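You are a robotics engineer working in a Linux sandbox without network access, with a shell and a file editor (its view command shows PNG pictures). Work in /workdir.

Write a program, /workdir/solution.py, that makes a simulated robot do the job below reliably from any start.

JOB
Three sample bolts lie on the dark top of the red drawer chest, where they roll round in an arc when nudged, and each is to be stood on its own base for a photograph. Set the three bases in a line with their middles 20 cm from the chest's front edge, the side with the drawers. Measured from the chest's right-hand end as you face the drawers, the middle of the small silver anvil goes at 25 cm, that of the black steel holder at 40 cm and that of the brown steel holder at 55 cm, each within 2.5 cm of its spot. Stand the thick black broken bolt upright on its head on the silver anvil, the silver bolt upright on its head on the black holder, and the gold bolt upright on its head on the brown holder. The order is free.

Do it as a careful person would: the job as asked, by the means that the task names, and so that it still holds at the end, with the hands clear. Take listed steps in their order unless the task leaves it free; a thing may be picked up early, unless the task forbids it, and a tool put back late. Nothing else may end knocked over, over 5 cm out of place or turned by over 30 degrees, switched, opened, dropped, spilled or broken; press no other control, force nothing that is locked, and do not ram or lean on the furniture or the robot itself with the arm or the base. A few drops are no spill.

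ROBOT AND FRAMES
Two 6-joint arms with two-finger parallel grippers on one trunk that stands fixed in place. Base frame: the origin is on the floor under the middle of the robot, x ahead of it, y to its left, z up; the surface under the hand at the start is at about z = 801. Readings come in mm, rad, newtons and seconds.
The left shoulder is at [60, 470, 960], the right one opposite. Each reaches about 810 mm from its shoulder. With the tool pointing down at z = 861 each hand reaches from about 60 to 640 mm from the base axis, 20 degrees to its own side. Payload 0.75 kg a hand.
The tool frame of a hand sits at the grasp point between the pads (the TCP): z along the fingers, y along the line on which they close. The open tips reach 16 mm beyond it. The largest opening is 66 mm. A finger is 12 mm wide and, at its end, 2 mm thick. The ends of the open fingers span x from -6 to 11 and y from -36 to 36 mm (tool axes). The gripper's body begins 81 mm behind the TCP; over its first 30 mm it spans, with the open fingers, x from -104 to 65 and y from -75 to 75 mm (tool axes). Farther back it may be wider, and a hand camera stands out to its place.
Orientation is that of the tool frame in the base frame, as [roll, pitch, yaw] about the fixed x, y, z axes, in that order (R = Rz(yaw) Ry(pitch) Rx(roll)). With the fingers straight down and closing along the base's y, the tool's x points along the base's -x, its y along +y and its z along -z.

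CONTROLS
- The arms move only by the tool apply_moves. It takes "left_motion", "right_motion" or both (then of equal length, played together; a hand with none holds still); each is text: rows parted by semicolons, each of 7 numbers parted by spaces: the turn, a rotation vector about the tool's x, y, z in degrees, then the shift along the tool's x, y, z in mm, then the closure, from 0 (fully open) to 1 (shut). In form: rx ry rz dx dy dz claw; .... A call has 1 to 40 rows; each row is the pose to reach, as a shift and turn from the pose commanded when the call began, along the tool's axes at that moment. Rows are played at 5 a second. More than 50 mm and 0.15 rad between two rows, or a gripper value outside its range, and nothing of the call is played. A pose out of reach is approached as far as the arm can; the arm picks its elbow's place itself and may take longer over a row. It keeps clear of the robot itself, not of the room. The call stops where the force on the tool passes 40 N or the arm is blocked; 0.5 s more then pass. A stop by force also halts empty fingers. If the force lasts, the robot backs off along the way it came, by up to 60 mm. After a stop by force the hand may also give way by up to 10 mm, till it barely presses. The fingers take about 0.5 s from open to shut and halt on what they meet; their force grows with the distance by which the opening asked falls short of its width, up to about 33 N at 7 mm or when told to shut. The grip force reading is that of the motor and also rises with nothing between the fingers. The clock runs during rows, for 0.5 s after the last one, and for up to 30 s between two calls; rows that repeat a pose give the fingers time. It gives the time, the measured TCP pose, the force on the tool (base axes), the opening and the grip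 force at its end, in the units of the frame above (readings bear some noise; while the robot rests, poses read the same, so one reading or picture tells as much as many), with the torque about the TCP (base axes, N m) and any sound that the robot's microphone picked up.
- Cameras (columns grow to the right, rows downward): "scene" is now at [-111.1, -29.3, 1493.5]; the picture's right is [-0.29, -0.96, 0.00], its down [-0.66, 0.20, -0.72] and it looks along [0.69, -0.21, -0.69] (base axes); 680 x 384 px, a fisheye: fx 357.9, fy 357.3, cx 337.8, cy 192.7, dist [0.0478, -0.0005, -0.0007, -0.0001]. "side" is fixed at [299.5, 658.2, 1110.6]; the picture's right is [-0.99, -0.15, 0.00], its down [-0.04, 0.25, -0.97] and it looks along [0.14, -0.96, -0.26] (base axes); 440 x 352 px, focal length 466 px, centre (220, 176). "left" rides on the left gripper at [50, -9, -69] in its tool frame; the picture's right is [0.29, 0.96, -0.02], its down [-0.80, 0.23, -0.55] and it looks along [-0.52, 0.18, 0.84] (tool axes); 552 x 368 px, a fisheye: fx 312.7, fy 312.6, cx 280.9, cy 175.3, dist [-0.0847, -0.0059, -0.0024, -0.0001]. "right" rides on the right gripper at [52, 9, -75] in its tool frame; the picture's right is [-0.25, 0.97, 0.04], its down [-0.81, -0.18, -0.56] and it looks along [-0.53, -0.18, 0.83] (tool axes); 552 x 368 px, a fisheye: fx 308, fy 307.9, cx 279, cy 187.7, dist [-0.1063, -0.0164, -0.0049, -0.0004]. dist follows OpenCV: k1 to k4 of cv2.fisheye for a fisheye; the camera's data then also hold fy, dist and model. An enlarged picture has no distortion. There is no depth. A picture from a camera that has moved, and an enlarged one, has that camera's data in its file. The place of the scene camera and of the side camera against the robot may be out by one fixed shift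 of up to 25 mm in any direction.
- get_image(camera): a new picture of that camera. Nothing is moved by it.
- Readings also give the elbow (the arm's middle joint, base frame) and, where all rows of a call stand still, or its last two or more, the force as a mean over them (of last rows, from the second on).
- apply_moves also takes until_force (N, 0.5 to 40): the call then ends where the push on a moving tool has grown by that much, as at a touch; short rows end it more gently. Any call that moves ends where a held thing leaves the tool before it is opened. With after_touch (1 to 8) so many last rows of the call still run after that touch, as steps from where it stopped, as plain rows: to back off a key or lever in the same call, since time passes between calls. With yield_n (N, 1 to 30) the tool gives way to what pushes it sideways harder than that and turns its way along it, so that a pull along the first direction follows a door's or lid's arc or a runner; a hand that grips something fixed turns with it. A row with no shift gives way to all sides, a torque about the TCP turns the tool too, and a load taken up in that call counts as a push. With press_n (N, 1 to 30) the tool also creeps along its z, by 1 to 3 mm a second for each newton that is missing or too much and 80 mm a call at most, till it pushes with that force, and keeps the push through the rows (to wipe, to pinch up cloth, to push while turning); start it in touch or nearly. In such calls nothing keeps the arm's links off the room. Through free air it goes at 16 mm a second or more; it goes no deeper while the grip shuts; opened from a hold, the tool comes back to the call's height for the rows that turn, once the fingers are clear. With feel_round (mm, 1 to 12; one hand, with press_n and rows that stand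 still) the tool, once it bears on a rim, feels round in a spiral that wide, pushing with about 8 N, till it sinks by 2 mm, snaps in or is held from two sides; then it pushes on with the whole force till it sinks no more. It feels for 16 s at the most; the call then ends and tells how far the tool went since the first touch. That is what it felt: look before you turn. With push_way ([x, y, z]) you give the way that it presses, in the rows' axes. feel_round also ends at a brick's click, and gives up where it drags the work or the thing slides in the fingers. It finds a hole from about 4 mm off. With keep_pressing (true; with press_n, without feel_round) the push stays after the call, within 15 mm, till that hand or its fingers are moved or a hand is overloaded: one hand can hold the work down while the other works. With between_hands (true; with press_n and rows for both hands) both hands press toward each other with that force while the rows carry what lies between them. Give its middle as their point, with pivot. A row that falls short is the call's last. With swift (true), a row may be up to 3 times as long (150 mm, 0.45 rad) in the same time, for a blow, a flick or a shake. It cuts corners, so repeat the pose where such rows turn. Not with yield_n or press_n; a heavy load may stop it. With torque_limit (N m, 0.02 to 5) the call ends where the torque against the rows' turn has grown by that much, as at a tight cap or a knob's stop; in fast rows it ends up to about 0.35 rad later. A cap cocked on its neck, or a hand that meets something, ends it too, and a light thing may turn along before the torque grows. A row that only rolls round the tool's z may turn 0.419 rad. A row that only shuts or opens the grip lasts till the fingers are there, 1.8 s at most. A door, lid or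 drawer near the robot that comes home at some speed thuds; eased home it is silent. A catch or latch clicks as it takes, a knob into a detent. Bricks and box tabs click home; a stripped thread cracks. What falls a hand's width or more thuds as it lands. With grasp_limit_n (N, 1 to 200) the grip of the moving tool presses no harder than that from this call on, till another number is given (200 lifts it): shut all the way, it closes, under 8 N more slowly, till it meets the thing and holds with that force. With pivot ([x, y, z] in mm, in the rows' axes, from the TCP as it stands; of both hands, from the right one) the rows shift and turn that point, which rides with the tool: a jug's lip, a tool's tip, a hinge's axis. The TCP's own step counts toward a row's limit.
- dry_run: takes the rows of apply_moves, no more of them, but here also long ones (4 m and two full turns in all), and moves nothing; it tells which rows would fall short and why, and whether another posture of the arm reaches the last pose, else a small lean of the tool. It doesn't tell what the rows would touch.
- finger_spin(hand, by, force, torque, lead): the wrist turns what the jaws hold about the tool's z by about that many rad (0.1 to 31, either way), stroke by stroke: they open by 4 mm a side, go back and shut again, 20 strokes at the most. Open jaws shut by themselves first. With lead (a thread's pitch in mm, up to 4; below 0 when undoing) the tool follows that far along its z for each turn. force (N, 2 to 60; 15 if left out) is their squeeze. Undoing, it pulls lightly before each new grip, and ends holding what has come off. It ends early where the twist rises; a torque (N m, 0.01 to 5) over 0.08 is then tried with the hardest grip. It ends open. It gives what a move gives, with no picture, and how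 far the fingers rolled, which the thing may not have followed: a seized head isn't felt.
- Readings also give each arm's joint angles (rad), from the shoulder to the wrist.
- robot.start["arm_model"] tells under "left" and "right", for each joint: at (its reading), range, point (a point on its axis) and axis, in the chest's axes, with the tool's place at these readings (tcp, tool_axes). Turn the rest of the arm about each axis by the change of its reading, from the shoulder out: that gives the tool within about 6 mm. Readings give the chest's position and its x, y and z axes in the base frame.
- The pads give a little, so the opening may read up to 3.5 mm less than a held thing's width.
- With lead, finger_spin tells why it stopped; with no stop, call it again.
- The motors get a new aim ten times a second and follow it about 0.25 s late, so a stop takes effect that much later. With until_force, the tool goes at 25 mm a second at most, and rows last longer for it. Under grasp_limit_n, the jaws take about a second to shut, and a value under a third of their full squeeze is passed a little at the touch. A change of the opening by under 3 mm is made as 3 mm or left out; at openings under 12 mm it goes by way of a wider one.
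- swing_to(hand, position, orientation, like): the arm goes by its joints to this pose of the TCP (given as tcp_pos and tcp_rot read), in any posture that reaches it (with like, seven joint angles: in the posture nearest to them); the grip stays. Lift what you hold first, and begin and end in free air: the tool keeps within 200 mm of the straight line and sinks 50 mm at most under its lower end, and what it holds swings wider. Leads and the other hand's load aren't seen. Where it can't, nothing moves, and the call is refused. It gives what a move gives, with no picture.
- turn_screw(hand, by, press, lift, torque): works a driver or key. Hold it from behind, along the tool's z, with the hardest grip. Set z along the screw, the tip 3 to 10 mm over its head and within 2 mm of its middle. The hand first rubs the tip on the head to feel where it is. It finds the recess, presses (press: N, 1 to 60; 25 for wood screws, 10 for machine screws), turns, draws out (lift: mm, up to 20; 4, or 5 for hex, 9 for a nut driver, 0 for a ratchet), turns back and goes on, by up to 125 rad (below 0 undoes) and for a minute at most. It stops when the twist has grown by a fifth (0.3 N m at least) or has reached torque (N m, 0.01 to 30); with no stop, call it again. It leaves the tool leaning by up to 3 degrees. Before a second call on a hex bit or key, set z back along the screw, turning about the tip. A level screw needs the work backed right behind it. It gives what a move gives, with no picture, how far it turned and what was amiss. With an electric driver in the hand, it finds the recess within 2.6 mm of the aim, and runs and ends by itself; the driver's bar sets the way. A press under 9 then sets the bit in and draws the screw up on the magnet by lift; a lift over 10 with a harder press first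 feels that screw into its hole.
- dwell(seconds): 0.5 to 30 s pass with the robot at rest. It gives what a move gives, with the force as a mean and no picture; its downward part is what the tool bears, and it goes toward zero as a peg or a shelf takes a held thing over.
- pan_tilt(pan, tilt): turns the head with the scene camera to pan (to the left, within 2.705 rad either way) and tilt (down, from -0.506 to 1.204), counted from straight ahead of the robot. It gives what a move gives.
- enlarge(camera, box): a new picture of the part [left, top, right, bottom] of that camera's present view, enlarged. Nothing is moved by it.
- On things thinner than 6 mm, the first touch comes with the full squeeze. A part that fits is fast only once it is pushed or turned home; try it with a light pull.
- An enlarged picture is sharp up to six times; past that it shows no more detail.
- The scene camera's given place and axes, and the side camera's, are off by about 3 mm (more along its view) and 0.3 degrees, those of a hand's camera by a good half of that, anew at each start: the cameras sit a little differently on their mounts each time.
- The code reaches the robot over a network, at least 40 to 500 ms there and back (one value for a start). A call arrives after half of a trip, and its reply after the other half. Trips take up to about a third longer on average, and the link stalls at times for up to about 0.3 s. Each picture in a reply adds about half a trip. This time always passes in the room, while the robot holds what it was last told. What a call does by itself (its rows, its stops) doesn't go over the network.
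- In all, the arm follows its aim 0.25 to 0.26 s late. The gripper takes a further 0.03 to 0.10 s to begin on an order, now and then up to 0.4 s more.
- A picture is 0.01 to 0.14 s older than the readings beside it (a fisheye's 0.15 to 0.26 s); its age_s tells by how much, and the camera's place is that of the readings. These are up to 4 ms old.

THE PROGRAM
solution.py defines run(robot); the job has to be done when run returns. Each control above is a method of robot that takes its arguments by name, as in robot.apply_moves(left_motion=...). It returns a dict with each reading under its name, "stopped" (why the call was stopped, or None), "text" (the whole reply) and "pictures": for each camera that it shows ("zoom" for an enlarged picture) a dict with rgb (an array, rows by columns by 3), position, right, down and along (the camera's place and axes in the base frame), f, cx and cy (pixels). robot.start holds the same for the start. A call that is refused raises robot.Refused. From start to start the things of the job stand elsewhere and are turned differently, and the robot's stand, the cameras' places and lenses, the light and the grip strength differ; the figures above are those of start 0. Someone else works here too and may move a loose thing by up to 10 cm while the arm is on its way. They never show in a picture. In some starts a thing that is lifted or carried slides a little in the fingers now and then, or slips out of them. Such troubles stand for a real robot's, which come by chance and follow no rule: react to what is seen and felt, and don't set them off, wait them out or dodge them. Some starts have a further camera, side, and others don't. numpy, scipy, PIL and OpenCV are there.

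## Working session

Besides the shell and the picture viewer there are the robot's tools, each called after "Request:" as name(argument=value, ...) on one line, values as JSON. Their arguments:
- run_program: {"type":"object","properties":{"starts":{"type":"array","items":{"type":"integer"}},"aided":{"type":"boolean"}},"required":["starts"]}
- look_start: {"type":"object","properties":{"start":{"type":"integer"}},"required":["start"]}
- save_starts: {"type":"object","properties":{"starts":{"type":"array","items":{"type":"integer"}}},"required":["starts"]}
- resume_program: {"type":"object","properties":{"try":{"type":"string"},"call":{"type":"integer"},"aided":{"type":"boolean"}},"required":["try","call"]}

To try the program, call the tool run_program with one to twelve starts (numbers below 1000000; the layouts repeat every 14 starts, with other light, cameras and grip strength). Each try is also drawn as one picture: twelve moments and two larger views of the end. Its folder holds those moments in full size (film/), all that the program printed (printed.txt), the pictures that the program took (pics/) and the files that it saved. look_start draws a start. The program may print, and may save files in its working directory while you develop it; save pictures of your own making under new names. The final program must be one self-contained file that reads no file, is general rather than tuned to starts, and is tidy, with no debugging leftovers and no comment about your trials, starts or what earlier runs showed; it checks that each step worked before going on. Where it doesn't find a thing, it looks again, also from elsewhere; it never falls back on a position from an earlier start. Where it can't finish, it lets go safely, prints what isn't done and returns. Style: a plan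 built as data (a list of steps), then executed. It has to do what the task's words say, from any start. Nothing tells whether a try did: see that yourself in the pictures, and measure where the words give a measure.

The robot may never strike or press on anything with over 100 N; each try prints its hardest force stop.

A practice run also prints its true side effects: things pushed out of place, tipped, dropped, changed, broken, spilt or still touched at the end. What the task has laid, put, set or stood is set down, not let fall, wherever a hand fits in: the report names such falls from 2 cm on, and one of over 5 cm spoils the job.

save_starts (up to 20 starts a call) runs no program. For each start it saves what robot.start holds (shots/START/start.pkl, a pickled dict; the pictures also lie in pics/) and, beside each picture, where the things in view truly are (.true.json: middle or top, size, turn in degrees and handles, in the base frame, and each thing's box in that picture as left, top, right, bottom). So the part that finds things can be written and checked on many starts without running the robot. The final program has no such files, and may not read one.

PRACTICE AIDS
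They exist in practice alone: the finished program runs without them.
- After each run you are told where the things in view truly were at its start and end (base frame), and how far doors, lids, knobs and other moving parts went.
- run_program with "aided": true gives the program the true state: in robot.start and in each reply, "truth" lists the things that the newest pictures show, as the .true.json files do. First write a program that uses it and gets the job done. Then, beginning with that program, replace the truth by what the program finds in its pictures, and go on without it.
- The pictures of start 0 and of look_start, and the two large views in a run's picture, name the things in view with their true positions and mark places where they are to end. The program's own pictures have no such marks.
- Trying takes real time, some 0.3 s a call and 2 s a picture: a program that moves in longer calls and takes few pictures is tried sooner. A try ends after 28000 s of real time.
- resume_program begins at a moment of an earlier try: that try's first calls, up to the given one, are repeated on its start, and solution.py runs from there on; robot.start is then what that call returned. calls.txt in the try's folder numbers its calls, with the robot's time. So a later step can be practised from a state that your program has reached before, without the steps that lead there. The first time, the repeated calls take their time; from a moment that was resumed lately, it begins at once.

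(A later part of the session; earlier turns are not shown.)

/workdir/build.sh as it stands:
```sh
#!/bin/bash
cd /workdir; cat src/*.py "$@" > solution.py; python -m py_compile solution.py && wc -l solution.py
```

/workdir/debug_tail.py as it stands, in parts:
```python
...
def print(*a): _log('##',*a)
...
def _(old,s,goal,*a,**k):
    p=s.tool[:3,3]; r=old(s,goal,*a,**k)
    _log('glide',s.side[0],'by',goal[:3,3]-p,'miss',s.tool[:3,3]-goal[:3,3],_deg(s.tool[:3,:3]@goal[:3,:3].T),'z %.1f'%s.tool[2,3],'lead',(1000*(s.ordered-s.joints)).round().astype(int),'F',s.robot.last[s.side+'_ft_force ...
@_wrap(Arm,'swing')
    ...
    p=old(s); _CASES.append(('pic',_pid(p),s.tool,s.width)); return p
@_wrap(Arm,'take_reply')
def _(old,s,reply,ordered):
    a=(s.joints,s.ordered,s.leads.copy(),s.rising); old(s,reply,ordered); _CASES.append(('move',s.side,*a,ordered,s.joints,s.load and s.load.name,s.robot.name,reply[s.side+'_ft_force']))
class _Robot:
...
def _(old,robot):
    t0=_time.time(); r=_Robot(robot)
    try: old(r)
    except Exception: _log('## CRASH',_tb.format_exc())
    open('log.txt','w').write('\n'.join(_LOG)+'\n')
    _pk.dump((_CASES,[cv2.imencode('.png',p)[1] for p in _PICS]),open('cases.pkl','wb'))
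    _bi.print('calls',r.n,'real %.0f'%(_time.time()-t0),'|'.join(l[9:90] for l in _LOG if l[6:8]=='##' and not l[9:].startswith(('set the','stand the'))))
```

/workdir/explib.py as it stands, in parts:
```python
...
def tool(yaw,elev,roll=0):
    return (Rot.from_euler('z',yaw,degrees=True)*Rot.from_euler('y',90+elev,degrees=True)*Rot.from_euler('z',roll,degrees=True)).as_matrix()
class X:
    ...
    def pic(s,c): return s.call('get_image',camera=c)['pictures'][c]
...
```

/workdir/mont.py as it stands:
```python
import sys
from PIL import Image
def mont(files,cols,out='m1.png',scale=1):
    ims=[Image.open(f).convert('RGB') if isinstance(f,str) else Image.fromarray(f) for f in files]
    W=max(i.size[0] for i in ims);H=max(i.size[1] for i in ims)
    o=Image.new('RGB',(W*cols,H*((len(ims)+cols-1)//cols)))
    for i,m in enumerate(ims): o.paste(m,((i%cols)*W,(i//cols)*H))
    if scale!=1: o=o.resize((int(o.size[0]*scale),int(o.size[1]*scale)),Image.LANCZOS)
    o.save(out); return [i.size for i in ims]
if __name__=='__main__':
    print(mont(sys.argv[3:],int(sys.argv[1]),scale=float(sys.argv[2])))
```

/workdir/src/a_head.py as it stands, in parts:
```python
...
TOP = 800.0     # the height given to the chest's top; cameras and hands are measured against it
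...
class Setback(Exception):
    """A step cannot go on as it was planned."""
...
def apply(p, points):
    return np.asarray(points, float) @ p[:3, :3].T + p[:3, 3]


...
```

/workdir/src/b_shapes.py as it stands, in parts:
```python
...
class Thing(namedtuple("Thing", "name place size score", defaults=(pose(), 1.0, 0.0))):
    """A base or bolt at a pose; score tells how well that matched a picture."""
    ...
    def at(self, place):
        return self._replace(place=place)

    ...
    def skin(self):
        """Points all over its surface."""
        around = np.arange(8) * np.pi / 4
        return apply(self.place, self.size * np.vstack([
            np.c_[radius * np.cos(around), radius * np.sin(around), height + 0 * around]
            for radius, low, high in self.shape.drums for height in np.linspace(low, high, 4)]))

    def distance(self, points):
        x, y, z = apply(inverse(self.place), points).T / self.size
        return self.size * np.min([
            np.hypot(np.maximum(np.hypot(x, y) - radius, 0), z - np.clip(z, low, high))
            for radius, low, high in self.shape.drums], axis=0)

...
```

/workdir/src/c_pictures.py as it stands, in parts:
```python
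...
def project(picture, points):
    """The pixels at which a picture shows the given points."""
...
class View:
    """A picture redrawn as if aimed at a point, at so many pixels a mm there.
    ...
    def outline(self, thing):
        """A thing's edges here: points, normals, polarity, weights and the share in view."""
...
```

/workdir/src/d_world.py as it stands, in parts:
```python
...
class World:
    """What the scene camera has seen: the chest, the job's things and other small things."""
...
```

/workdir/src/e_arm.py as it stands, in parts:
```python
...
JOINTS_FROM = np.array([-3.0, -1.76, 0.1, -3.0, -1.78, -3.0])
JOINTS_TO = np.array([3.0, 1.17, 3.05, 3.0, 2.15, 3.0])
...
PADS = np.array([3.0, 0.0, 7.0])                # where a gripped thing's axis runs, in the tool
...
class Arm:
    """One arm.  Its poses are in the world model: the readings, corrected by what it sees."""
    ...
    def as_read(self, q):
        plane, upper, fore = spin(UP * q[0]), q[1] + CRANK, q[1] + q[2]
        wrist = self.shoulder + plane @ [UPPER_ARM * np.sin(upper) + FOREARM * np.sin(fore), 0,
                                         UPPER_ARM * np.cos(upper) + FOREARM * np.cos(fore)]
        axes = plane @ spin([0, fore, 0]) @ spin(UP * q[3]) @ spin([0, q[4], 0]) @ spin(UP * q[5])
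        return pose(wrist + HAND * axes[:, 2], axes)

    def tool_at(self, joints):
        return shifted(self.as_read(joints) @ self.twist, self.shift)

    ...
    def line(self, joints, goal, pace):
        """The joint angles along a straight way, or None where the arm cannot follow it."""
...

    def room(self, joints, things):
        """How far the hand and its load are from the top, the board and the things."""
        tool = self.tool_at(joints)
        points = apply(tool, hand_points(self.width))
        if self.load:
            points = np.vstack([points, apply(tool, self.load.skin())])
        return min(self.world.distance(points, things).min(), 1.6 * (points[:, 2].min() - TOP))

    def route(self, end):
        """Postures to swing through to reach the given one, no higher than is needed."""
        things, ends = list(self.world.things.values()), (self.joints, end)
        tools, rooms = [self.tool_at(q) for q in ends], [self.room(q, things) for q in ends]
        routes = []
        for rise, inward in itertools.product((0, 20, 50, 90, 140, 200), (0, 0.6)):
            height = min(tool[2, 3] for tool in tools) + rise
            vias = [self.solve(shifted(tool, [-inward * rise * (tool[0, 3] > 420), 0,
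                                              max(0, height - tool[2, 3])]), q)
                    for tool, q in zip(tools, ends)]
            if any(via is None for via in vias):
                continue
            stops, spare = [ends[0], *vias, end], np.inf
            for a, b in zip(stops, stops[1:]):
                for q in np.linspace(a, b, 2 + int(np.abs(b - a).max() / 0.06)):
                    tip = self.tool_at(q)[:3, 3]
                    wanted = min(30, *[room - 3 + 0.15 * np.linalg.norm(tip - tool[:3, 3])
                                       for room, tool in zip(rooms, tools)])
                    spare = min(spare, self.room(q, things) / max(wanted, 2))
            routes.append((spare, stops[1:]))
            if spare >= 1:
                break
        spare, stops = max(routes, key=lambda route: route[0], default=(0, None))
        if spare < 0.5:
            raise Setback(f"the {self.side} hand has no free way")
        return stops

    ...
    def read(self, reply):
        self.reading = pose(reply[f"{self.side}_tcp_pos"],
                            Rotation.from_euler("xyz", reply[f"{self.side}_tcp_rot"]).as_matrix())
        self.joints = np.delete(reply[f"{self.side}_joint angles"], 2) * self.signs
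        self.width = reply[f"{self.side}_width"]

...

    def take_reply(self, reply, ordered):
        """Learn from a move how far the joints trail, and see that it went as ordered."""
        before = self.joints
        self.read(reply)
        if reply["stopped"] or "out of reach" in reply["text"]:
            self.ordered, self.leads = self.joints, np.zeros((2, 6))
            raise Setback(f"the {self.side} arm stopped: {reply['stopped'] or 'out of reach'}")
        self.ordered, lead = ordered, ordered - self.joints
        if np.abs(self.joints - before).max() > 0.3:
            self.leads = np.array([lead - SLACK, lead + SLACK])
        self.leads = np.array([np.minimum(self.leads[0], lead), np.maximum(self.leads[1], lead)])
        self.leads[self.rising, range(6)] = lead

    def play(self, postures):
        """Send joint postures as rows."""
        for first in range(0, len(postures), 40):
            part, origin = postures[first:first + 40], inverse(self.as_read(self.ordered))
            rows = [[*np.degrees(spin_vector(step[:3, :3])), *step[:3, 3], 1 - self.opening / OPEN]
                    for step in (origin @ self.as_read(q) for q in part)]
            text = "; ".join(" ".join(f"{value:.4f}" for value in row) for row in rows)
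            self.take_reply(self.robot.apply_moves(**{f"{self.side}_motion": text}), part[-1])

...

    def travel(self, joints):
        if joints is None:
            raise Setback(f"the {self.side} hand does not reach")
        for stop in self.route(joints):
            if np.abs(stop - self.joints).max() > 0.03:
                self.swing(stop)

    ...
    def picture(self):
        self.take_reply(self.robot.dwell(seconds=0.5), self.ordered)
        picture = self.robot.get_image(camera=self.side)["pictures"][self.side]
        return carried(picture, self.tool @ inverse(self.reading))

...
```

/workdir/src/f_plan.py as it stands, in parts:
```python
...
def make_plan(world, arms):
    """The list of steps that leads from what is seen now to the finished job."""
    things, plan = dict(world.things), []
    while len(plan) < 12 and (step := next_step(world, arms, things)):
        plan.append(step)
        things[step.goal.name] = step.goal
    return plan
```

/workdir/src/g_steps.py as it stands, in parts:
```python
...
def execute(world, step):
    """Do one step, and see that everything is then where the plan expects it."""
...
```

```bash
cd /workdir && cat > lg <<'E'
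#!/bin/bash
# lg run_start from to [pattern]
awk -v a=${2:-0} -v b=${3:-9999} '($1+0>=a && $1+0<=b) || $1+0==0' /workdir/runs/$1/log.txt | grep -E "${4:-.}" | tr -s ' ' | sed 's/\[ /[/g; s/ \]/]/g' | cut -c1-${W:-230}
E
chmod +x lg; ./lg 006_start0 100 999; ./lg 006_start1 0 999 '##|!!|hand|Setback'
```

```text
100.7 glide l by [0.2 -0.5 -3.5] miss [-0.9 -0.2 -0.5] [0.2 -0. -0.1] z 837.9 lead [1 -16 -1 6 -12 -7] F [1.0, -1.0, 1.3]
101.7 glide l by [0.9 0.2 -3.5] miss [-0.9 -1.3 1.7] [-0.3 -0. -0.1] z 836.1 lead [2 -13 -3 7 -9 -5] F [2.0, -2.6, 3.7]
102.7 glide l by [0.9 1.3 -3.5] miss [-0. -1.3 3.8] [-0.5 -0.4 0.] z 836.4 lead [4 -6 -6 -9 -3 14] F [1.1, -3.6, 5.6]
103.8 glide l by [0. 1.3 -3.5] miss [-0.1 -2.2 3.7] [-0.4 -0.5 -0.4] z 836.6 lead [6 -1 -18 -17 5 18] F [-11.4, 14.7, 5.8]
106.0 grip 43.4 43.5 0.0 moved [-1.2 1.2 -1.4]
107.2 grip 50.4 50.3 0.1 moved [1.1 0.4 0.6]
108.6 grip 67.4 66.0 0.0 moved [-0.9 -0.3 -0.5]
112.7 glide l by [-34.4 27. 54.6] miss [3.6 -1.8 14.4] [-1.8 -1.2 0.3] z 904.2 lead [-5 -43 0 -2 4 3] F [10.6, -13.2, -5.0]
114.7 swing l [308.8 516.2 1017.5] [0.08, -0.38, 2.09, 0.0, 1.43, 0.08] miss [-0.7 -0.9 6.1] lead [5 -21 2 -5 4 2]
114.7 survey anvil 0.57 [293 157 0] black 0.73 [202 401 0] broke 0.60 [99 100 19] brown 0.74 [203 546 0] d[2.8 -3.9 0.] gold 0.60 [99 703 16] silve 0.60 [79 281 16] missing set()
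114.7 ## stand the gold bolt on the brown holder
118.0 grip 48.0 47.9 0.0 moved [-0.8 0.5 -0.1]
120.0 swing l [412.2 195.9 918.3] [-0.65, 0.61, 1.18, -0.16, 1.66, -0.59] miss [-0.6 3. -3.9] lead [-3 -2 -21 -5 9 -6]
121.1 fit#117 sight gold bolt reach 48 score 0.65 d [9.7 10.3 -8.3] rot [0.7 -2. -0.6]
121.1 hand left shift [3.1 17.2 5.9] twist [3.5 2.3 -2.5]
123.5 glide l by [4.8 7.1 -54.9] miss [1.1 -3. 4.5] [-0.3 -0.2 0.2] z 872.8 lead [-1 -8 8 3 -9 4] F [2.2, -2.1, 5.2]
124.5 glide l by [-1.1 3. -4.5] miss [-0.4 -0.3 -1.4] [-0. -0.2 -0.3] z 866.9 lead [3 -7 2 1 0 0] F [3.1, -3.4, 5.5]
125.6 fit#123 sight gold bolt reach 20 score 0.67 d [-0.8 1.8 1.5] rot [-0.5 1.1 -0.8]
125.6 hand left shift [2.9 15.1 4.5] twist [3.3 1.2 -3.4]
127.3 glide l by [0.6 2.4 -25.2] miss [-1.3 0.1 -0.1] [0.1 0.3 0.3] z 840.1 lead [3 -7 1 -2 -4 6] F [-1.6, -0.6, 3.5]
128.4 fit#128 sight gold bolt reach 12 score 0.71 d [-0.4 0.6 -0.] rot [-0.2 0.2 0.2]
128.4 hand left shift [3.3 14.4 4.5] twist [3. 1.1 -3.3]
130.1 glide l by [1. 0.7 -21.9] miss [0.9 -0.1 -0.2] [-0. -0.2 -0.1] z 818.1 lead [3 -8 2 -5 -1 4] F [2.3, -2.9, 5.8]
131.2 fit#133 sight gold bolt reach 10 score 0.66 d [-0.6 -0.3 0.1] rot [0.2 -0.7 -0.5]
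131.2 hand left shift [4. 14.8 4.3] twist [3.4 1.7 -3.6]
132.9 grip 0.0 19.0 29.7 moved [0.1 0.3 -0.4]
134.5 glide l by [0. 0. 30.] miss [-3.5 2.3 -15.2] [1.1 1.6 0.] z 832.3 lead [1 -56 -7 -1 2 -4] F [-0.7, 0.4, -11.3]
135.7 glide l by [3.5 -2.3 15.2] miss [0.7 -0.1 1.8] [0. -0.1 0.] z 849.3 lead [1 -54 -4 -3 -1 -2] F [10.0, -8.5, -8.3]
136.8 fit#140 held gold bolt reach 13 score 0.68 d [0.6 -0.5 0.5] rot [0.6 0.1 -0.3]
136.8 load at 40.8 [0.3 -1.2 -1.1] slant 15.5 side -0.4 w 19.0
138.4 swing l [414.6 196.5 939.3] [-0.63, 0.58, 1.17, -0.14, 1.68, -0.55] miss [-1.4 -0.2 -1.8] lead [3 -51 -14 -2 6 -4]
138.4 ## CRASH Traceback (most recent call last):
 File "solution.py", line 1238, in _
 try: old(r)
 ~~~^^^
 File "solution.py", line 1164, in run
 execute(world, step)
 ~~~~~~~^^^^^^^^^^^^^
 File "solution.py", line 1127, in execute
 leave(world, step.arm, step.goal.at(pose(base.top)) if base else step.goal, base)
 ~~~~~^^^^^^^^^^^^^^^^^^^^^^^^^^^^^^^^^^^^^^^^^^^^^^^^^^^^^^^^^^^^^^^^^^^^^^^^^^^^
 File "solution.py", line 1114, in leave
 arm.travel(arm.solve(lookout(tool), posture))
 ~~~~~~~~~~^^^^^^^^^^^^^^^^^^^^^^^^^^^^^^^^^^^
 File "solution.py", line 802, in travel
 self.swing(stop)
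 ~~~~~~~~~~^^^^^^
 File "solution.py", line 1186, in <lambda>
 new=lambda *a,**k: f(old,*a,**k)
 ~^^^^^^^^^^^^
 File "solution.py", line 1209, in _
 r=old(s,q); _log('swing',s.side[0],s.tool_at(q)[:3,3],q.round(2).tolist(),'miss',s.tool[:3,3]-s.tool_at(q)[:3,3],'lead',(1000*(s.ordered-s.joints)).round().astype(int)); return r
 File "solution.py", line 792, in swing
 self.take_reply(self.robot.swing_to(
 ~~~~~~~~~~~~~~~~~~~^
 hand=self.side, position=tool[:3, 3].tolist(),
 ^^^^^^^^^^^^^^^^^^^^^^^^^^^^^^^^^^^^^^^^^^^^^^
 orientation=Rotation.from_matrix(tool[:3, :3]).as_euler("xyz").tolist(),
 ^^^^^^^^^^^^^^^^^^^^^^^^^^^^^^^^^^^^^^^^^^^^^^^^^^^^^^^^^^^^^^^^^^^^^^^^
 like=np.insert(ordered * self.signs, 2, 0).tolist()), ordered)
 ^^^^^^^^^^^^^^^^^^^^^^^^^^^^^^^^^^^^^^^^^^^^^^^^^^^^
 File "solution.py", line 1228, in call
 s.n+=1; s.name=name; r=getattr(s.r,name)(**k)
 ~~~~~~~~~~~~~~~~~^^^^^
 ~~~~~~~~~~~~^^
Refused: it found no way there; nothing moved
 5.7 ## set the black holder on its spot
 29.2 hand right shift [-7.8 -17.1 1.1] twist [-0.9 -4.2 0.5]
 33.2 hand right shift [-7.4 -16.6 1.] twist [-0.5 -3.9 0.3]
 37.7 hand right shift [-8.8 -15.1 1.] twist [-0.6 -3.8 0.4]
 43.0 hand right shift [-9.8 -13. 0.5] twist [-0.5 -4. 0.3]
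 46.9 hand right shift [-10.1 -13.3 0.6] twist [-0.4 -4. 0.3]
 88.4 ## set the brown holder on its spot
 97.9 hand left shift [-2.7 -20.5 -1.1] twist [-0.6 -2.7 0.5]
101.7 hand left shift [-2.1 -18.7 -1.2] twist [-0.8 -2.9 0.7]
107.4 hand left shift [-2.3 -19.7 -1.7] twist [-0.6 -2.7 0.5]
111.4 hand left shift [-1.9 -20.5 -0.9] twist [-0.6 -2.7 0.5]
115.2 hand left shift [-2. -21. -0.3] twist [-0.7 -3.2 0.6]
155.2 ## stand the gold bolt on the brown holder
165.3 hand left shift [-5.4 -24.3 -2.7] twist [1.7 -2.9 -0.1]
171.1 hand left shift [-4.1 -24.9 -2.7] twist [2. -2.6 -0.1]
175.2 hand left shift [-3.4 -25.1 -2.7] twist [1.8 -3.1 -0.3]
180.5 hand left shift [-3.1 -25.1 -3.5] twist [1.7 -2.9 -0.1]
190.6 ## CRASH Traceback (most recent call last):
 hand=self.side, position=tool[:3, 3].tolist(),
```

```bash
cd /workdir && python - <<'E'
s=open('src/e_arm.py').read()
s=s.replace('''    def room(self, joints, things):''','''    def leg(self, start, end):
        """Postures from one to another, with the fingertips kept on the straight line."""
        count = 2 + int(np.abs(end - start).max() / 0.7)
        postures = np.linspace(start, end, count)
        tips = np.linspace(self.as_read(start)[:3, 3], self.as_read(end)[:3, 3], count)
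        for (q, tip), _ in itertools.product(zip(postures[1:-1], tips[1:-1]), range(4)):
            now = self.as_read(q)[:3, 3]
            slopes = [(self.as_read(q + nudge)[:3, 3] - now) / 0.001 for nudge in np.eye(3, 6) * 0.001]
            q[:3] += np.clip(np.linalg.pinv(slopes).T @ (tip - now), -0.2, 0.2)
        return list(np.clip(postures[1:], JOINTS_FROM, JOINTS_TO))

    def room(self, joints, things):''')
s=s.replace('''            stops, spare = [ends[0], *vias, end], np.inf
''','''            stops, spare = [self.joints], np.inf
            for via in (*vias, end):
                stops += self.leg(stops[-1], via)
''')
s=s.replace('''    def take_reply(self, reply, ordered):
        """Learn from a move how far the joints trail, and see that it went as ordered."""
        before = self.joints
        self.read(reply)
''','''    def send(self, ordered, control, **arguments):
        """Make a call, see that it went as ordered, and learn how far the joints trail."""
        before = self.joints
        try:
            reply = control(**arguments)
        except self.robot.Refused as refusal:
            raise Setback(f"the {self.side} arm refused a move: {refusal}") from refusal
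        self.read(reply)
''')
s=s.replace('''self.take_reply(self.robot.apply_moves(**{f"{self.side}_motion": text}), part[-1])''','''self.send(part[-1], self.robot.apply_moves, **{f"{self.side}_motion": text})''')
a=s.index("        self.take_reply(self.robot.swing_to("); b=s.index("    def travel")
s=s[:a]+'''        self.send(ordered, self.robot.swing_to, hand=self.side, position=tool[:3, 3].tolist(),
                  orientation=Rotation.from_matrix(tool[:3, :3]).as_euler("xyz").tolist(),
                  like=np.insert(ordered * self.signs, 2, 0).tolist())

'''+s[b:]
s=s.replace("self.take_reply(self.robot.dwell(seconds=0.5), self.ordered)","self.send(self.ordered, self.robot.dwell, seconds=0.5)")
open('src/e_arm.py','w').write(s)
s=open('debug_tail.py').read()
s=s.replace("'take_reply')\ndef _(old,s,reply,ordered):","'send')\ndef _(old,s,ordered,c,**k):").replace("old(s,reply,ordered)","old(s,ordered,c,**k)").replace("reply[s.side","s.robot.last[s.side").replace("_tb.format_exc()","' / '.join(l.strip() for l in _tb.format_exc().split('\\n')[::-1] if '^^' not in l and 'lambda' not in l)[:900]")
open('debug_tail.py','w').write(s)
E
cat > sim.py <<'E'
# kinematic stand-in for the robot: checks planning and routes offline
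from dev import *
import dev
class Kin:
    class Refused(Exception): pass
    def __init__(s): s.start=pickle.load(open('/workdir/shots/0/start.pkl','rb'))
def fake(arm,stats):
    def send(ordered,control,**k):
        if 'like' in k:
            P=np.array([arm.as_read(q)[:3,3] for q in np.linspace(arm.joints,ordered,12)])
            stats['sink']=max(stats['sink'],min(P[0,2],P[-1,2])-P[:,2].min()); stats['swings']+=1
        if arm.load:
            h=arm.load.at(arm.tool_at(ordered)@arm.load.place); low=h.skin()[:,2].min()
            floor=max([TOP]+[t.top[2] for t in arm.world.things.values() if np.linalg.norm((t.top-h.foot)[:2])<10])
            stats['high'][h.name[:5]]=max(stats['high'].get(h.name[:5],0),int(low-TOP))
            if low<floor-3: return
        arm.joints=arm.ordered=ordered
        near=[t for t in arm.world.things.values() if t.distance([apply(arm.tool,PADS)])[0]==0]+([arm.load] if arm.load else [])
        arm.width=max([arm.opening]+[t.thickness-1 for t in near])
    arm.send=send; arm.picture=lambda:None; arm.sight=lambda *a,**k:None; arm.see_load=lambda *a:True
Kin.apply_moves=Kin.swing_to=Kin.dwell=None
def setup(c,t,cl):
    r=Kin(); w=World(r); w.chest=c; w.clutter=cl; w.things={a[0]:Thing(*a) for a in t}; w.survey=lambda *a:None
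    arms=[Arm(r,w,h) for h in('left','right')]; stats=dict(sink=0,swings=0,high={})
    for a in arms: fake(a,stats); a.joints=a.ordered=a.rest
    return w,arms,stats
dev.print=lambda *a:None
if __name__=='__main__':
  W=pickle.load(open('worlds.pkl','rb'))
  for s in W:
    w,arms,stats=setup(*W[s]); t0=time.time()
    try:
        for st in make_plan(w,arms): execute(w,st)
    except Setback as e: print('SETBACK',st.words,e)
    print(s,'%.1f'%(time.time()-t0),'sink %.0f'%stats['sink'],stats['swings'],stats['high'])
E
python sim.py; ./build.sh debug_tail.py
```

```text
0 1.7 sink 2 44 {'black': 30, 'brown': 30, 'gold ': 52, 'silve': 60, 'anvil': 30, 'broke': 57}
1 1.0 sink 0 39 {'black': 30, 'brown': 30, 'gold ': 52, 'silve': 60, 'anvil': 30, 'broke': 58}
2 1.0 sink 1 41 {'black': 30, 'brown': 30, 'gold ': 52, 'silve': 60, 'anvil': 30, 'broke': 60}
3 1.1 sink 0 41 {'black': 30, 'brown': 30, 'gold ': 53, 'silve': 62, 'anvil': 30, 'broke': 55}
4 5.7 sink 1 47 {'black': 30, 'brown': 30, 'gold ': 52, 'silve': 60, 'anvil': 30, 'broke': 59}
5 7.0 sink 1 43 {'black': 30, 'brown': 30, 'gold ': 51, 'silve': 58, 'anvil': 30, 'broke': 60}
6 1.0 sink 0 41 {'black': 30, 'brown': 30, 'gold ': 51, 'silve': 59, 'anvil': 30, 'broke': 57}
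7 4.8 sink 0 46 {'black': 30, 'brown': 30, 'gold ': 51, 'silve': 59, 'anvil': 30, 'broke': 58}
8 1.8 sink 0 44 {'black': 30, 'brown': 30, 'gold ': 50, 'silve': 58, 'anvil': 30, 'broke': 59}
9 1.1 sink 1 43 {'black': 30, 'brown': 30, 'gold ': 52, 'silve': 60, 'anvil': 30, 'broke': 54}
10 4.9 sink 6 42 {'black': 30, 'brown': 30, 'gold ': 52, 'silve': 61, 'anvil': 30, 'broke': 56}
11 5.2 sink 2 42 {'black': 30, 'brown': 30, 'gold ': 52, 'silve': 60, 'anvil': 30, 'broke': 54}
12 1.7 sink 0 44 {'black': 30, 'brown': 30, 'gold ': 50, 'silve': 58, 'anvil': 30, 'broke': 55}
13 4.7 sink 0 42 {'black': 30, 'brown': 30, 'gold ': 52, 'silve': 60, 'anvil': 30, 'broke': 55}
17 2.4 sink 3 44 {'black': 30, 'brown': 30, 'gold ': 53, 'silve': 61, 'anvil': 30, 'broke': 55}
1258 solution.py
```

Request:
run_program(starts=[0])

```text
start 0: the program ran to its end; ended at 616 s after 575 calls; force stops 0; side effects: none; picture: runs/007_start0/film.png
truly, at the start (base frame, mm): threaded bolt holder middle [531.0, -103.0, 825.0], turned 28.0 degrees; fixture chest top top [435.0, 382.0, 801.0], turned -90.0 degrees; m-twenty hex bolt middle [379.0, -238.0, 814.0], turned -90.0 degrees; small spare anvil middle [557.0, -362.0, 823.0], turned 145.0 degrees; broken bolt middle [404.0, -418.0, 817.0], turned -90.0 degrees; threaded bolt holder middle [559.0, 108.0, 821.0], turned -151.0 degrees; m-twenty hex bolt middle [400.0, 182.0, 814.0], turned -90.0 degrees; m-sixteen washer middle [594.0, -280.0, 803.0], turned -88.0 degrees; m-twenty wedges drawer middle [372.0, -293.0, 682.0], slid to 0.0 (shut 0.0, open 240.0); m-sixteen wedges drawer middle [327.0, 158.0, 682.0], slid to 47.1 (shut 0.0, open 240.0); wedge test plate middle [344.0, 52.0, 658.0], turned -90.0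 degrees; wedge test plate middle [337.0, 159.0, 656.0], turned -90.0 degrees
truly, at the end (base frame, mm): threaded bolt holder middle [464.0, -119.0, 825.0], turned 29.0 degrees; fixture chest top top [435.0, 382.0, 801.0], turned -90.0 degrees; m-twenty hex bolt middle [464.0, -119.0, 885.0], turned -47.0 degrees; small spare anvil middle [464.0, -269.0, 824.0], turned 135.0 degrees; broken bolt middle [414.0, -416.0, 817.0], turned -90.0 degrees; threaded bolt holder middle [468.0, 27.0, 821.0], turned -160.0 degrees; m-twenty hex bolt middle [468.0, 27.0, 878.0], turned -133.0 degrees; impact record sheet middle [426.0, 582.0, 802.0], its own corners [[310.0, 442.0, 802.0], [520.0, 426.0, 801.0], [542.0, 722.0, 802.0], [332.0, 738.0, 802.0]], 100% lying open; m-twelve wedges drawer middle [376.0, 607.0, 682.0], slid to 0.0 (shut 0.0, open 240.0); m-twenty wedges drawer middle [372.0, -293.0, 682.0], slid to 0.0 (shut 0.0, open 240.0); m-sixteen washer middle [594.0, -280.0, 803.0], turned -88.0 degrees; wedge test plate middle [333.0, 274.0, 655.0], turned -90.0 degrees
truly, parts that move: m-twenty wedges drawer slides from 0 (shut) to 240 (open) mm: 0 at the start, 0 to 0 on the way, 0 at the end; m-sixteen wedges drawer slides from 0 (shut) to 240 (open) mm: 47.1 at the start, 47.1 to 47.1 on the way, 47.1 at the end; m-twelve wedges drawer slides from 0 (shut) to 240 (open) mm: 0 at the start, 0 to 0 on the way, 0 at the end; m-twenty holders drawer slides from 0 (shut) to 240 (open) mm: 0 at the start, 0 to 0 on the way, 0 at the end
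calls 575 real 1231 the brown holder is not where it was|the brown holder is not where the plan expects it|the anvil is not where it was|the anvil is not where it was|the anvil is not where it was
```

```bash
cd /workdir && ./lg 007_start0 60 999 '##|!!|survey|score 0.[0-3]'; cat > sh.py <<'E'
# sh.py run ids... : draw logged fits
from dev import *
def load(run):
    C,P=pickle.load(open(f'/workdir/runs/{run}/cases.pkl','rb'))
    return C,(lambda p:dict(p,rgb=cv2.imdecode(P[p['rgb']],1)))
def raw(p,items,screens=(),text=''):
    im=(255*(p['rgb']/255.)**0.75).astype(np.uint8)
    for t,col in items:
        P=View(p,t.middle,80,1.0,screens).outline(t)[0]
        for u in project(p,P): cv2.circle(im,tuple(int(a) for a in (u*16).round()),10,col,-1,cv2.LINE_AA,4)
    cv2.putText(im,text,(3,14),0,0.5,(255,255,0),1,cv2.LINE_AA); return im
if __name__=='__main__':
    ims=[]
    for a in sys.argv[1:]:
        if 'start' in a: C,pic=load(a); continue
        c=C[int(a)]
        if c[0]=='near': ims.append(raw(pic(c[1]),[(Thing(*c[2][0]),(255,60,60)),(Thing(*c[6]),(0,255,0))],c[5],'%s %.2f'%(a,c[6][3])))
        if c[0]=='pic': ims.append(raw(pic(c[1]),[],text=a))
    mont(ims,min(3,len(ims)))
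E
```

```text
 70.1 survey anvil 0.57 [293 157 0] black 0.72 [199 400 0] broke 0.61 [99 100 19] brown 0.73 [294 629 0] gold 0.61 [99 703 16] silve 0.61 [79 281 16] missing set()
 70.1 ## set the brown holder on its spot
120.4 survey anvil 0.57 [293 157 0] black 0.73 [199 400 0] broke 0.61 [99 100 19] brown 0.74 [204 547 0] d[3.7 -3.3 0.] gold 0.60 [99 703 16] silve 0.61 [79 281 16] missing set()
120.4 ## stand the gold bolt on the brown holder
154.1 fit#160 sight brown holder reach 40 score 0.16 d [30.5 -3.3 -0.5] rot [3.6 -0.6 -0.]
154.1 ## the brown holder is not where it was
185.3 survey anvil 0.58 [293 157 0] black 0.72 [199 400 0] broke 0.60 [99 100 19] brown 0.74 [204 547 0] gold 0.61 [100 702 16] silve 0.60 [79 281 16] missing set()
185.3 ## stand the gold bolt on the brown holder
258.8 survey anvil 0.56 [293 157 0] black 0.73 [199 400 0] broke 0.61 [99 100 19] gold 0.63 [204 547 39] silve 0.61 [79 281 16] missing {'brown holder'}
258.8 ## the brown holder is not where the plan expects it
258.8 survey anvil 0.58 [293 157 0] black 0.73 [199 400 0] broke 0.60 [99 100 19] brown 0.71 [204 547 0] gold 0.63 [204 547 39] silve 0.61 [79 281 16] missing set()
258.8 ## stand the silver bolt on the black holder
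333.2 survey anvil 0.57 [293 157 0] black 0.69 [200 400 0] broke 0.61 [99 100 19] brown 0.71 [204 547 0] gold 0.63 [204 547 39] silve 0.69 [199 400 47] missing set()
333.2 ## set the anvil on its spot
383.3 survey anvil 0.58 [200 250 0] black 0.70 [200 400 0] broke 0.60 [99 100 19] brown 0.72 [204 547 0] gold 0.63 [204 547 39] silve 0.69 [199 400 47] missing set()
383.3 ## stand the broken bolt on the anvil
418.5 fit#478 sight anvil reach 40 score 0.15 d [9.6 4.1 -6.2] rot [0.1 -0.1 0.]
418.5 ## the anvil is not where it was
449.1 survey anvil 0.58 [200 250 0] black 0.69 [200 400 0] broke 0.59 [98 100 19] gold 0.63 [204 547 39] silve 0.69 [199 400 47] missing {'brown holder'}
449.1 ## stand the broken bolt on the anvil
492.6 fit#552 sight anvil reach 20 score 0.29 d [6. 0.8 -3.7] rot [-0.3 -0.1 -0.]
492.6 ## the anvil is not where it was
520.8 survey anvil 0.58 [200 250 0] black 0.70 [200 400 0] broke 0.62 [107 103 19] d[8.5 1.6 0.] brown 0.71 [204 547 0] gold 0.63 [204 547 39] silve 0.69 [199 400 47] missing set()
520.8 ## stand the broken bolt on the anvil
562.0 fit#632 sight anvil reach 20 score 0.31 d [4.9 -0.9 -2.6] rot [0.1 0.8 -0.]
565.4 fit#638 sight anvil reach 10 score 0.36 d [-4.6 -2.5 4.6] rot [-1.1 -0.5 0.]
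584.0 fit#670 sight anvil reach 8 score 0.27 d [-0.3 0.2 -1.7] rot [0. 0.1 -0.]
584.0 ## the anvil is not where it was
```

View /workdir/runs/007_start0/film.png

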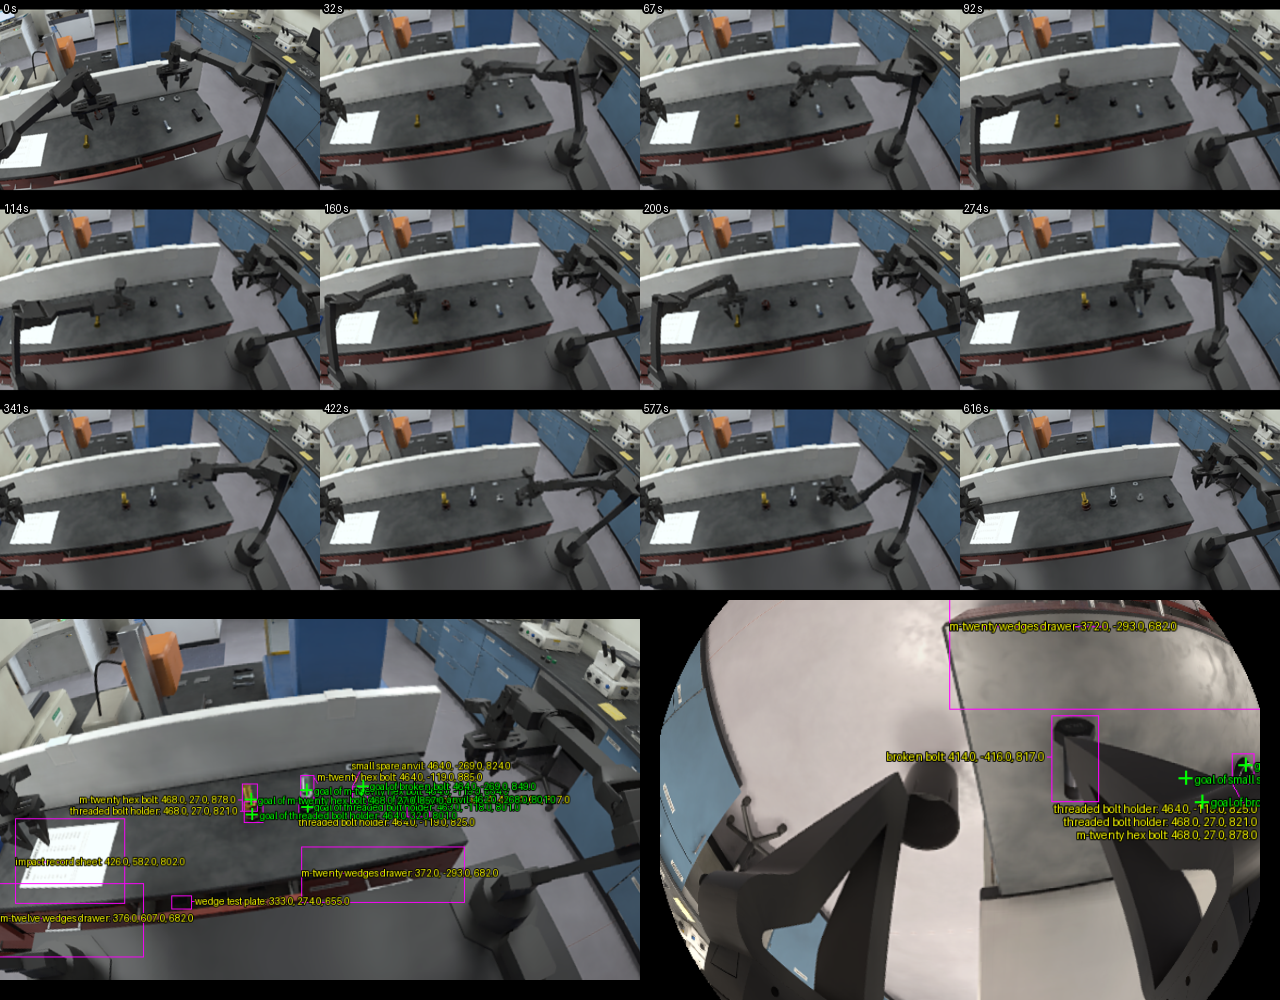

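```bash
cd /workdir && ./lg 007_start0 215 258 'fit|hand|load|grip'; ./lg 007_start0 555 590 'fit|hand|load|grip'; python sh.py 007_start0 160 478 552 632 638 670
```

```text
217.9 fit#226 held gold bolt reach 13 score 0.69 d [-0.1 -0.2 0.2] rot [-0.2 -0.2 0.1]
217.9 load at 38.6 [0.3 -1.7 -1.1] slant 14.8 side -0.3 w 19.0
217.9 fit#227 sight brown holder reach 40 score 0.80 d [-22.4 -16.4 5.2] rot [1.8 1.3 0.]
217.9 hand left shift [24.6 32.9 -4.5] twist [2.2 -1.1 -3.9] foot-top [-35. 82.9 6.1] tilt [4.8 -5.3]
221.9 fit#233 held gold bolt reach 13 score 0.71 d [0.1 0. -0.5] rot [-0.1 -0.1 -0.]
221.9 load at 39.0 [0.3 -1.6 -1.] slant 14.9 side -0.3 w 19.0
221.9 fit#234 sight brown holder reach 20 score 0.81 d [4.1 -0.3 -0.9] rot [-0.9 0.3 -0.]
221.9 hand left shift [20.2 31.9 -2.8] twist [1.9 -0.6 -3.2] foot-top [-59.9 68. 15.2] tilt [6.4 -8.7]
225.2 fit#239 held gold bolt reach 13 score 0.71 d [0. 0.3 0.2] rot [0.4 0.2 1.]
225.2 load at 38.8 [0.3 -1.4 -1.2] slant 14.5 side -0.3 w 19.0
225.2 fit#240 sight brown holder reach 10 score 0.80 d [-0.7 2.1 -0.8] rot [1. 0.4 -0.]
225.2 hand left shift [20.4 31.1 -2.7] twist [1.9 -1.6 -3.5] foot-top [-24.6 25.2 11.2] tilt [0.2 0.6]
228.4 fit#245 held gold bolt reach 13 score 0.68 d [0. 0. -0.1] rot [-0.1 -0.1 0.]
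228.4 load at 38.9 [0.3 -1.3 -1.3] slant 14.7 side -0.3 w 19.0
228.4 fit#246 sight brown holder reach 8 score 0.50 d [2.3 3. -1.1] rot [-0.4 -0.7 0.]
228.4 hand left shift [19. 27.6 -1.6] twist [2. -0.8 -3.7] foot-top [-1. -1.9 9.1] tilt [0.5 -0.1]
233.9 fit#254 held gold bolt reach 13 score 0.71 d [0.3 -0.3 0.] rot [-0.1 -0.1 0.2]
233.9 load at 38.8 [0.2 -1.3 -0.8] slant 14.8 side -0.3 w 19.0
233.9 fit#255 sight brown holder reach 8 score 0.55 d [0.6 -0.9 -0.1] rot [-0.6 -0.7 -0.]
233.9 hand left shift [19.2 27.8 -1.4] twist [2.1 0.1 -3.9] foot-top [1.2 0.8 2.2] tilt [0.9 -0.4]
237.5 fit#261 held gold bolt reach 13 score 0.70 d [0. 0.1 -0.1] rot [0.1 0.1 -0.3]
237.5 load at 38.9 [0.2 -1.2 -0.9] slant 14.6 side -0.3 w 19.0
237.5 fit#262 sight brown holder reach 8 score 0.56 d [-0.5 -0.7 -0.1] rot [-0.3 -0.4 -0.]
237.5 hand left shift [20.1 28.1 -1.2] twist [2.1 0.5 -4.] foot-top [0.8 0.9 2.6] tilt [0.3 -0.4]
244.0 fit#271 held gold bolt reach 13 score 0.68 d [-0.2 0.1 0.] rot [0.3 0.3 0.3]
244.0 load at 38.9 [0.3 -1.3 -1.] slant 14.2 side -0.2 w 19.0
244.0 fit#272 sight brown holder reach 8 score 0.53 d [-0.9 0.5 1.] rot [-0.4 0.1 -0.]
244.0 hand left shift [20.9 27.2 -2.3] twist [2. 0.8 -3.6] foot-top [1.1 -0.5 -0.5] tilt [-0.3 -0.5]
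245.8 grip 24.0 24.1 0.0 moved [-1.6 0.5 -1.9]
247.2 grip 31.0 31.3 0.0 moved [0.3 0.1 0.6]
248.8 grip 48.0 48.3 0.0 moved [0. 0. -0.]
559.2 fit#625 held broken bolt reach 13 score 0.69 d [0.1 -0.1 0.1] rot [0.2 -0.4 0.2]
559.2 load at 42.8 [0.6 -0.5 -1.5] slant 20.5 side 0.1 w 23.5
559.2 fit#626 sight anvil reach 40 score 0.58 d [4.4 3.1 -8.2] rot [2. -3.6 -0.]
559.2 hand right shift [8.8 12.5 10.8] twist [-0. 2. -3.9] foot-top [-84. -30.3 33.] tilt [12.3 4.5]
562.0 fit#631 held broken bolt reach 13 score 0.68 d [0.1 -0. -0.2] rot [-0. 0.1 -0.1]
562.0 load at 43.0 [0.5 -0.5 -1.3] slant 20.4 side 0.1 w 23.5
562.0 fit#632 sight anvil reach 20 score 0.31 d [4.9 -0.9 -2.6] rot [0.1 0.8 -0.]
562.0 hand right shift [2.7 13.5 12.3] twist [0.1 1.3 -4.2] foot-top [-87.5 -29. 17.6] tilt [8.6 3.7]
565.4 fit#637 held broken bolt reach 13 score 0.71 d [0.1 -0.1 -0.] rot [0. -0.1 0.1]
565.4 load at 43.0 [0.5 -0.7 -1.3] slant 20.5 side 0.1 w 23.5
565.4 fit#638 sight anvil reach 10 score 0.36 d [-4.6 -2.5 4.6] rot [-1.1 -0.5 0.]
565.4 hand right shift [7.9 14.5 7.7] twist [-0.3 1.4 -3.1] foot-top [-27.9 -12. 7.2] tilt [0.2 -1.3]
568.5 fit#643 held broken bolt reach 13 score 0.70 d [-0.2 0.4 0.2] rot [-0. 0. -0.]
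568.5 load at 42.8 [0.5 -0.3 -1.3] slant 20.5 side 0.1 w 23.5
568.5 fit#644 sight anvil reach 8 score 0.44 d [0.7 0.7 2.2] rot [-0.1 0.1 -0.]
568.5 hand right shift [7. 13.6 5.5] twist [-0.3 1.2 -3.] foot-top [-0.2 -1.5 6.2] tilt [-0.3 -0.1]
574.1 fit#652 held broken bolt reach 13 score 0.67 d [-0.2 -0.2 -0.1] rot [0.1 -0.1 0.1]
574.1 load at 42.9 [0.6 -0.4 -1.5] slant 20.6 side 0.1 w 23.5
574.1 fit#653 sight anvil reach 8 score 0.41 d [0.1 -0.4 -0.4] rot [-0.5 -0.1 0.]
574.1 hand right shift [7. 13.4 5.9] twist [-0.5 1.2 -2.6] foot-top [0.7 -1.5 2.6] tilt [0. -0.4]
576.6 fit#658 held broken bolt reach 13 score 0.64 d [0.2 0.1 -0.2] rot [-0.1 -0.1 -0.1]
576.6 load at 43.0 [0.5 -0.4 -1.3] slant 20.7 side 0.2 w 23.5
576.6 fit#659 sight anvil reach 8 score 0.48 d [0. 0.2 0.1] rot [-0.2 0. 0.]
576.6 hand right shift [7. 13. 5.8] twist [-0.5 1.1 -2.4] foot-top [1.1 0.2 2.9] tilt [-0.2 -0.4]
584.0 fit#669 held broken bolt reach 13 score 0.67 d [0.1 0.2 -0.1] rot [-0.1 0.3 0.1]
584.0 load at 43.1 [0.5 -0.2 -1.2] slant 20.3 side 0.1 w 23.5
584.0 fit#670 sight anvil reach 8 score 0.27 d [-0.3 0.2 -1.7] rot [0. 0.1 -0.]
585.7 grip 0.0 23.5 32.6 moved [0. 0. 0.]
```

View /workdir/m1.png

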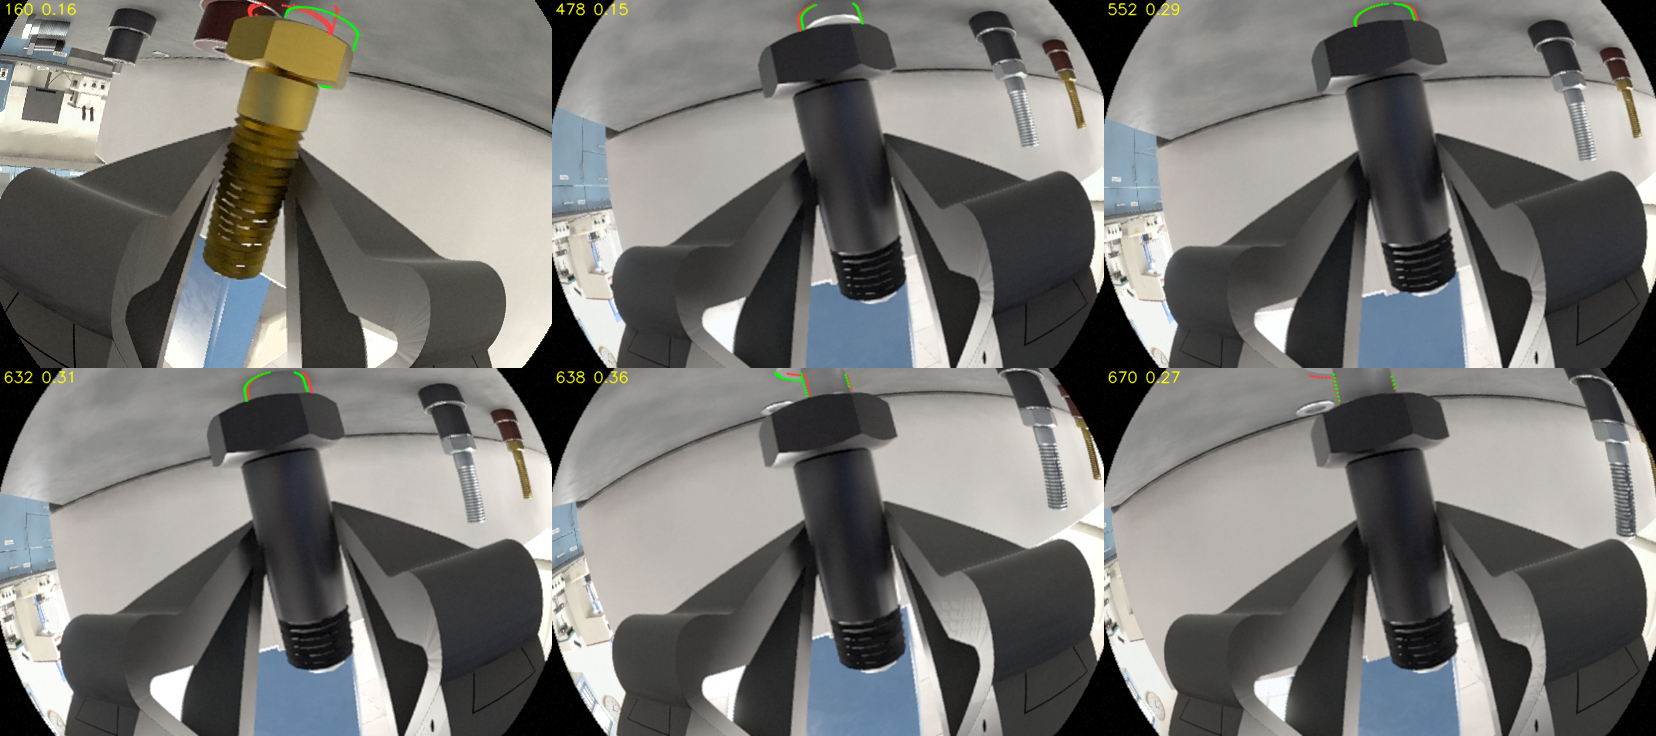

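```bash
cd /workdir; cat > t3.py <<'E'
from sh import *
np.set_printoptions(precision=0)
for run in ('007_start0','006_start1'):
  C,_=load(run); M=[c for c in C if c[0]=='move']
  for side in('left','right'):
    print(run,side)
    for j in range(6):
        out=[]
        for loaded in (0,1):
          for d in(-1,1):
            for lo,hi in((2.5,12),(30,9999)):
              v=[1000*(c[6]-c[7])[j] for c in M if c[1]==side and bool(c[8])==loaded and lo<d*1000*(c[7]-c[2])[j]<hi]
              out.append('%4.0f±%-2.0f'%(np.median(v),np.std(v)) if v else '   -   ')
            out.append('|')
        print(' q%d'%(j+1),' '.join(out))
    for nm in('dwell','apply_moves'):
        v=np.array([1000*(c[7]-c[2]) for c in M if c[1]==side and c[9]==nm and (c[3]==c[6]).all()]); print(nm,len(v),v.std(0).round(1).tolist())
E
python t3.py
```

```text
007_start0 left
 q1   -4±1    -3±2  |    2±2     4±1  |   -3±0    -3±2  |    2±2     3±1  |
 q2    -     -33±10 |   -9±2    -4±2  |  -65±0   -51±7  |  -12±3   -10±4  |
 q3  -11±4   -14±4  |   -1±0     4±4  |  -11±3   -11±2  |   -1±2     3±2  |
 q4   -1±4    -5±2  |    2±5     3±4  |   -4±6    -1±5  |   -2±5     5±8  |
 q5   -2±2    -1±5  |    6±4     4±4  |   -5±10  -14±5  |   -4±5     0±4  |
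 q6   -3±3    -6±4  |    2±0     2±4  |   -1±5    -2±3  |   -1±5    -8±8  |
dwell 31 [0.4, 1.3, 1.3, 1.3, 1.6, 1.6]
apply_moves 17 [1.5, 0.8, 1.6, 2.8, 2.9, 3.5]
007_start0 right
 q1   -1±2    -4±2  |    2±2     3±2  |   -2±2    -4±2  |    1±1     1±2  |
 q2  -42±10  -33±7  |   -7±3    -4±4  |  -14±18  -45±5  |  -10±7    -7±3  |
 q3   -9±3   -12±3  |    1±4     4±4  |  -11±3   -14±2  |   -2±2     3±2  |
 q4   -2±3    -2±5  |    1±3     3±3  |    1±6    -1±10 |   -2±4     2±10 |
 q5   -3±4    -5±4  |    1±2     6±3  |   -2±6   -10±7  |   -2±4     5±5  |
 q6   -0±5    -4±11 |    3±4     5±4  |   -3±4    -2±8  |    1±4     3±8  |
dwell 64 [0.5, 1.4, 1.5, 1.1, 1.3, 1.4]
apply_moves 36 [2.2, 1.8, 1.4, 3.4, 2.2, 3.1]
006_start1 left
 q1   -3±1    -2±1  |    2±2     3±2  |    -      -1±0  |    -       -    |
 q2    -     -27±12 |   -8±0    -5±1  |  -75±0   -61±6  |  -19±3   -17±0  |
 q3  -13±0   -15±1  |    5±4     4±5  |  -11±0   -10±6  |    1±4     -    |
 q4    1±1    -3±4  |   -3±6    -2±2  |   -1±1     -    |   -5±4    -6±7  |
 q5   -7±2    -4±6  |    4±2     5±4  |  -10±5   -10±0  |   -7±4    -0±3  |
 q6   -8±0    -3±0  |    1±7     3±4  |    5±4     4±5  |   -3±2     -    |
dwell 13 [0.0, 0.8, 1.3, 0.5, 1.1, 0.0]
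apply_moves 7 [2.4, 1.4, 0.7, 1.5, 1.7, 1.2]
006_start1 right
 q1   -3±0    -8±2  |    2±0     4±0  |    -      -1±0  |    -       -    |
 q2    -     -28±12 |   -8±0    -6±1  |  -20±0   -71±4  |  -16±4   -15±0  |
 q3  -14±3   -18±3  |    1±0     4±2  |  -15±3     -    |    2±5     2±0  |
 q4    -      -2±1  |    1±3    -2±0  |   -1±4     -    |    2±4    -0±0  |
 q5   -0±5    -3±1  |   -4±0     6±4  |   -9±6    -8±1  |    1±0    -4±0  |
 q6   -4±2   -10±0  |   -0±0     1±1  |   -2±6     5±0  |   -0±4     -    |
dwell 8 [0.0, 0.0, 0.7, 0.0, 0.7, 0.0]
apply_moves 5 [5.1, 1.7, 6.0, 1.7, 5.5, 5.9]
```

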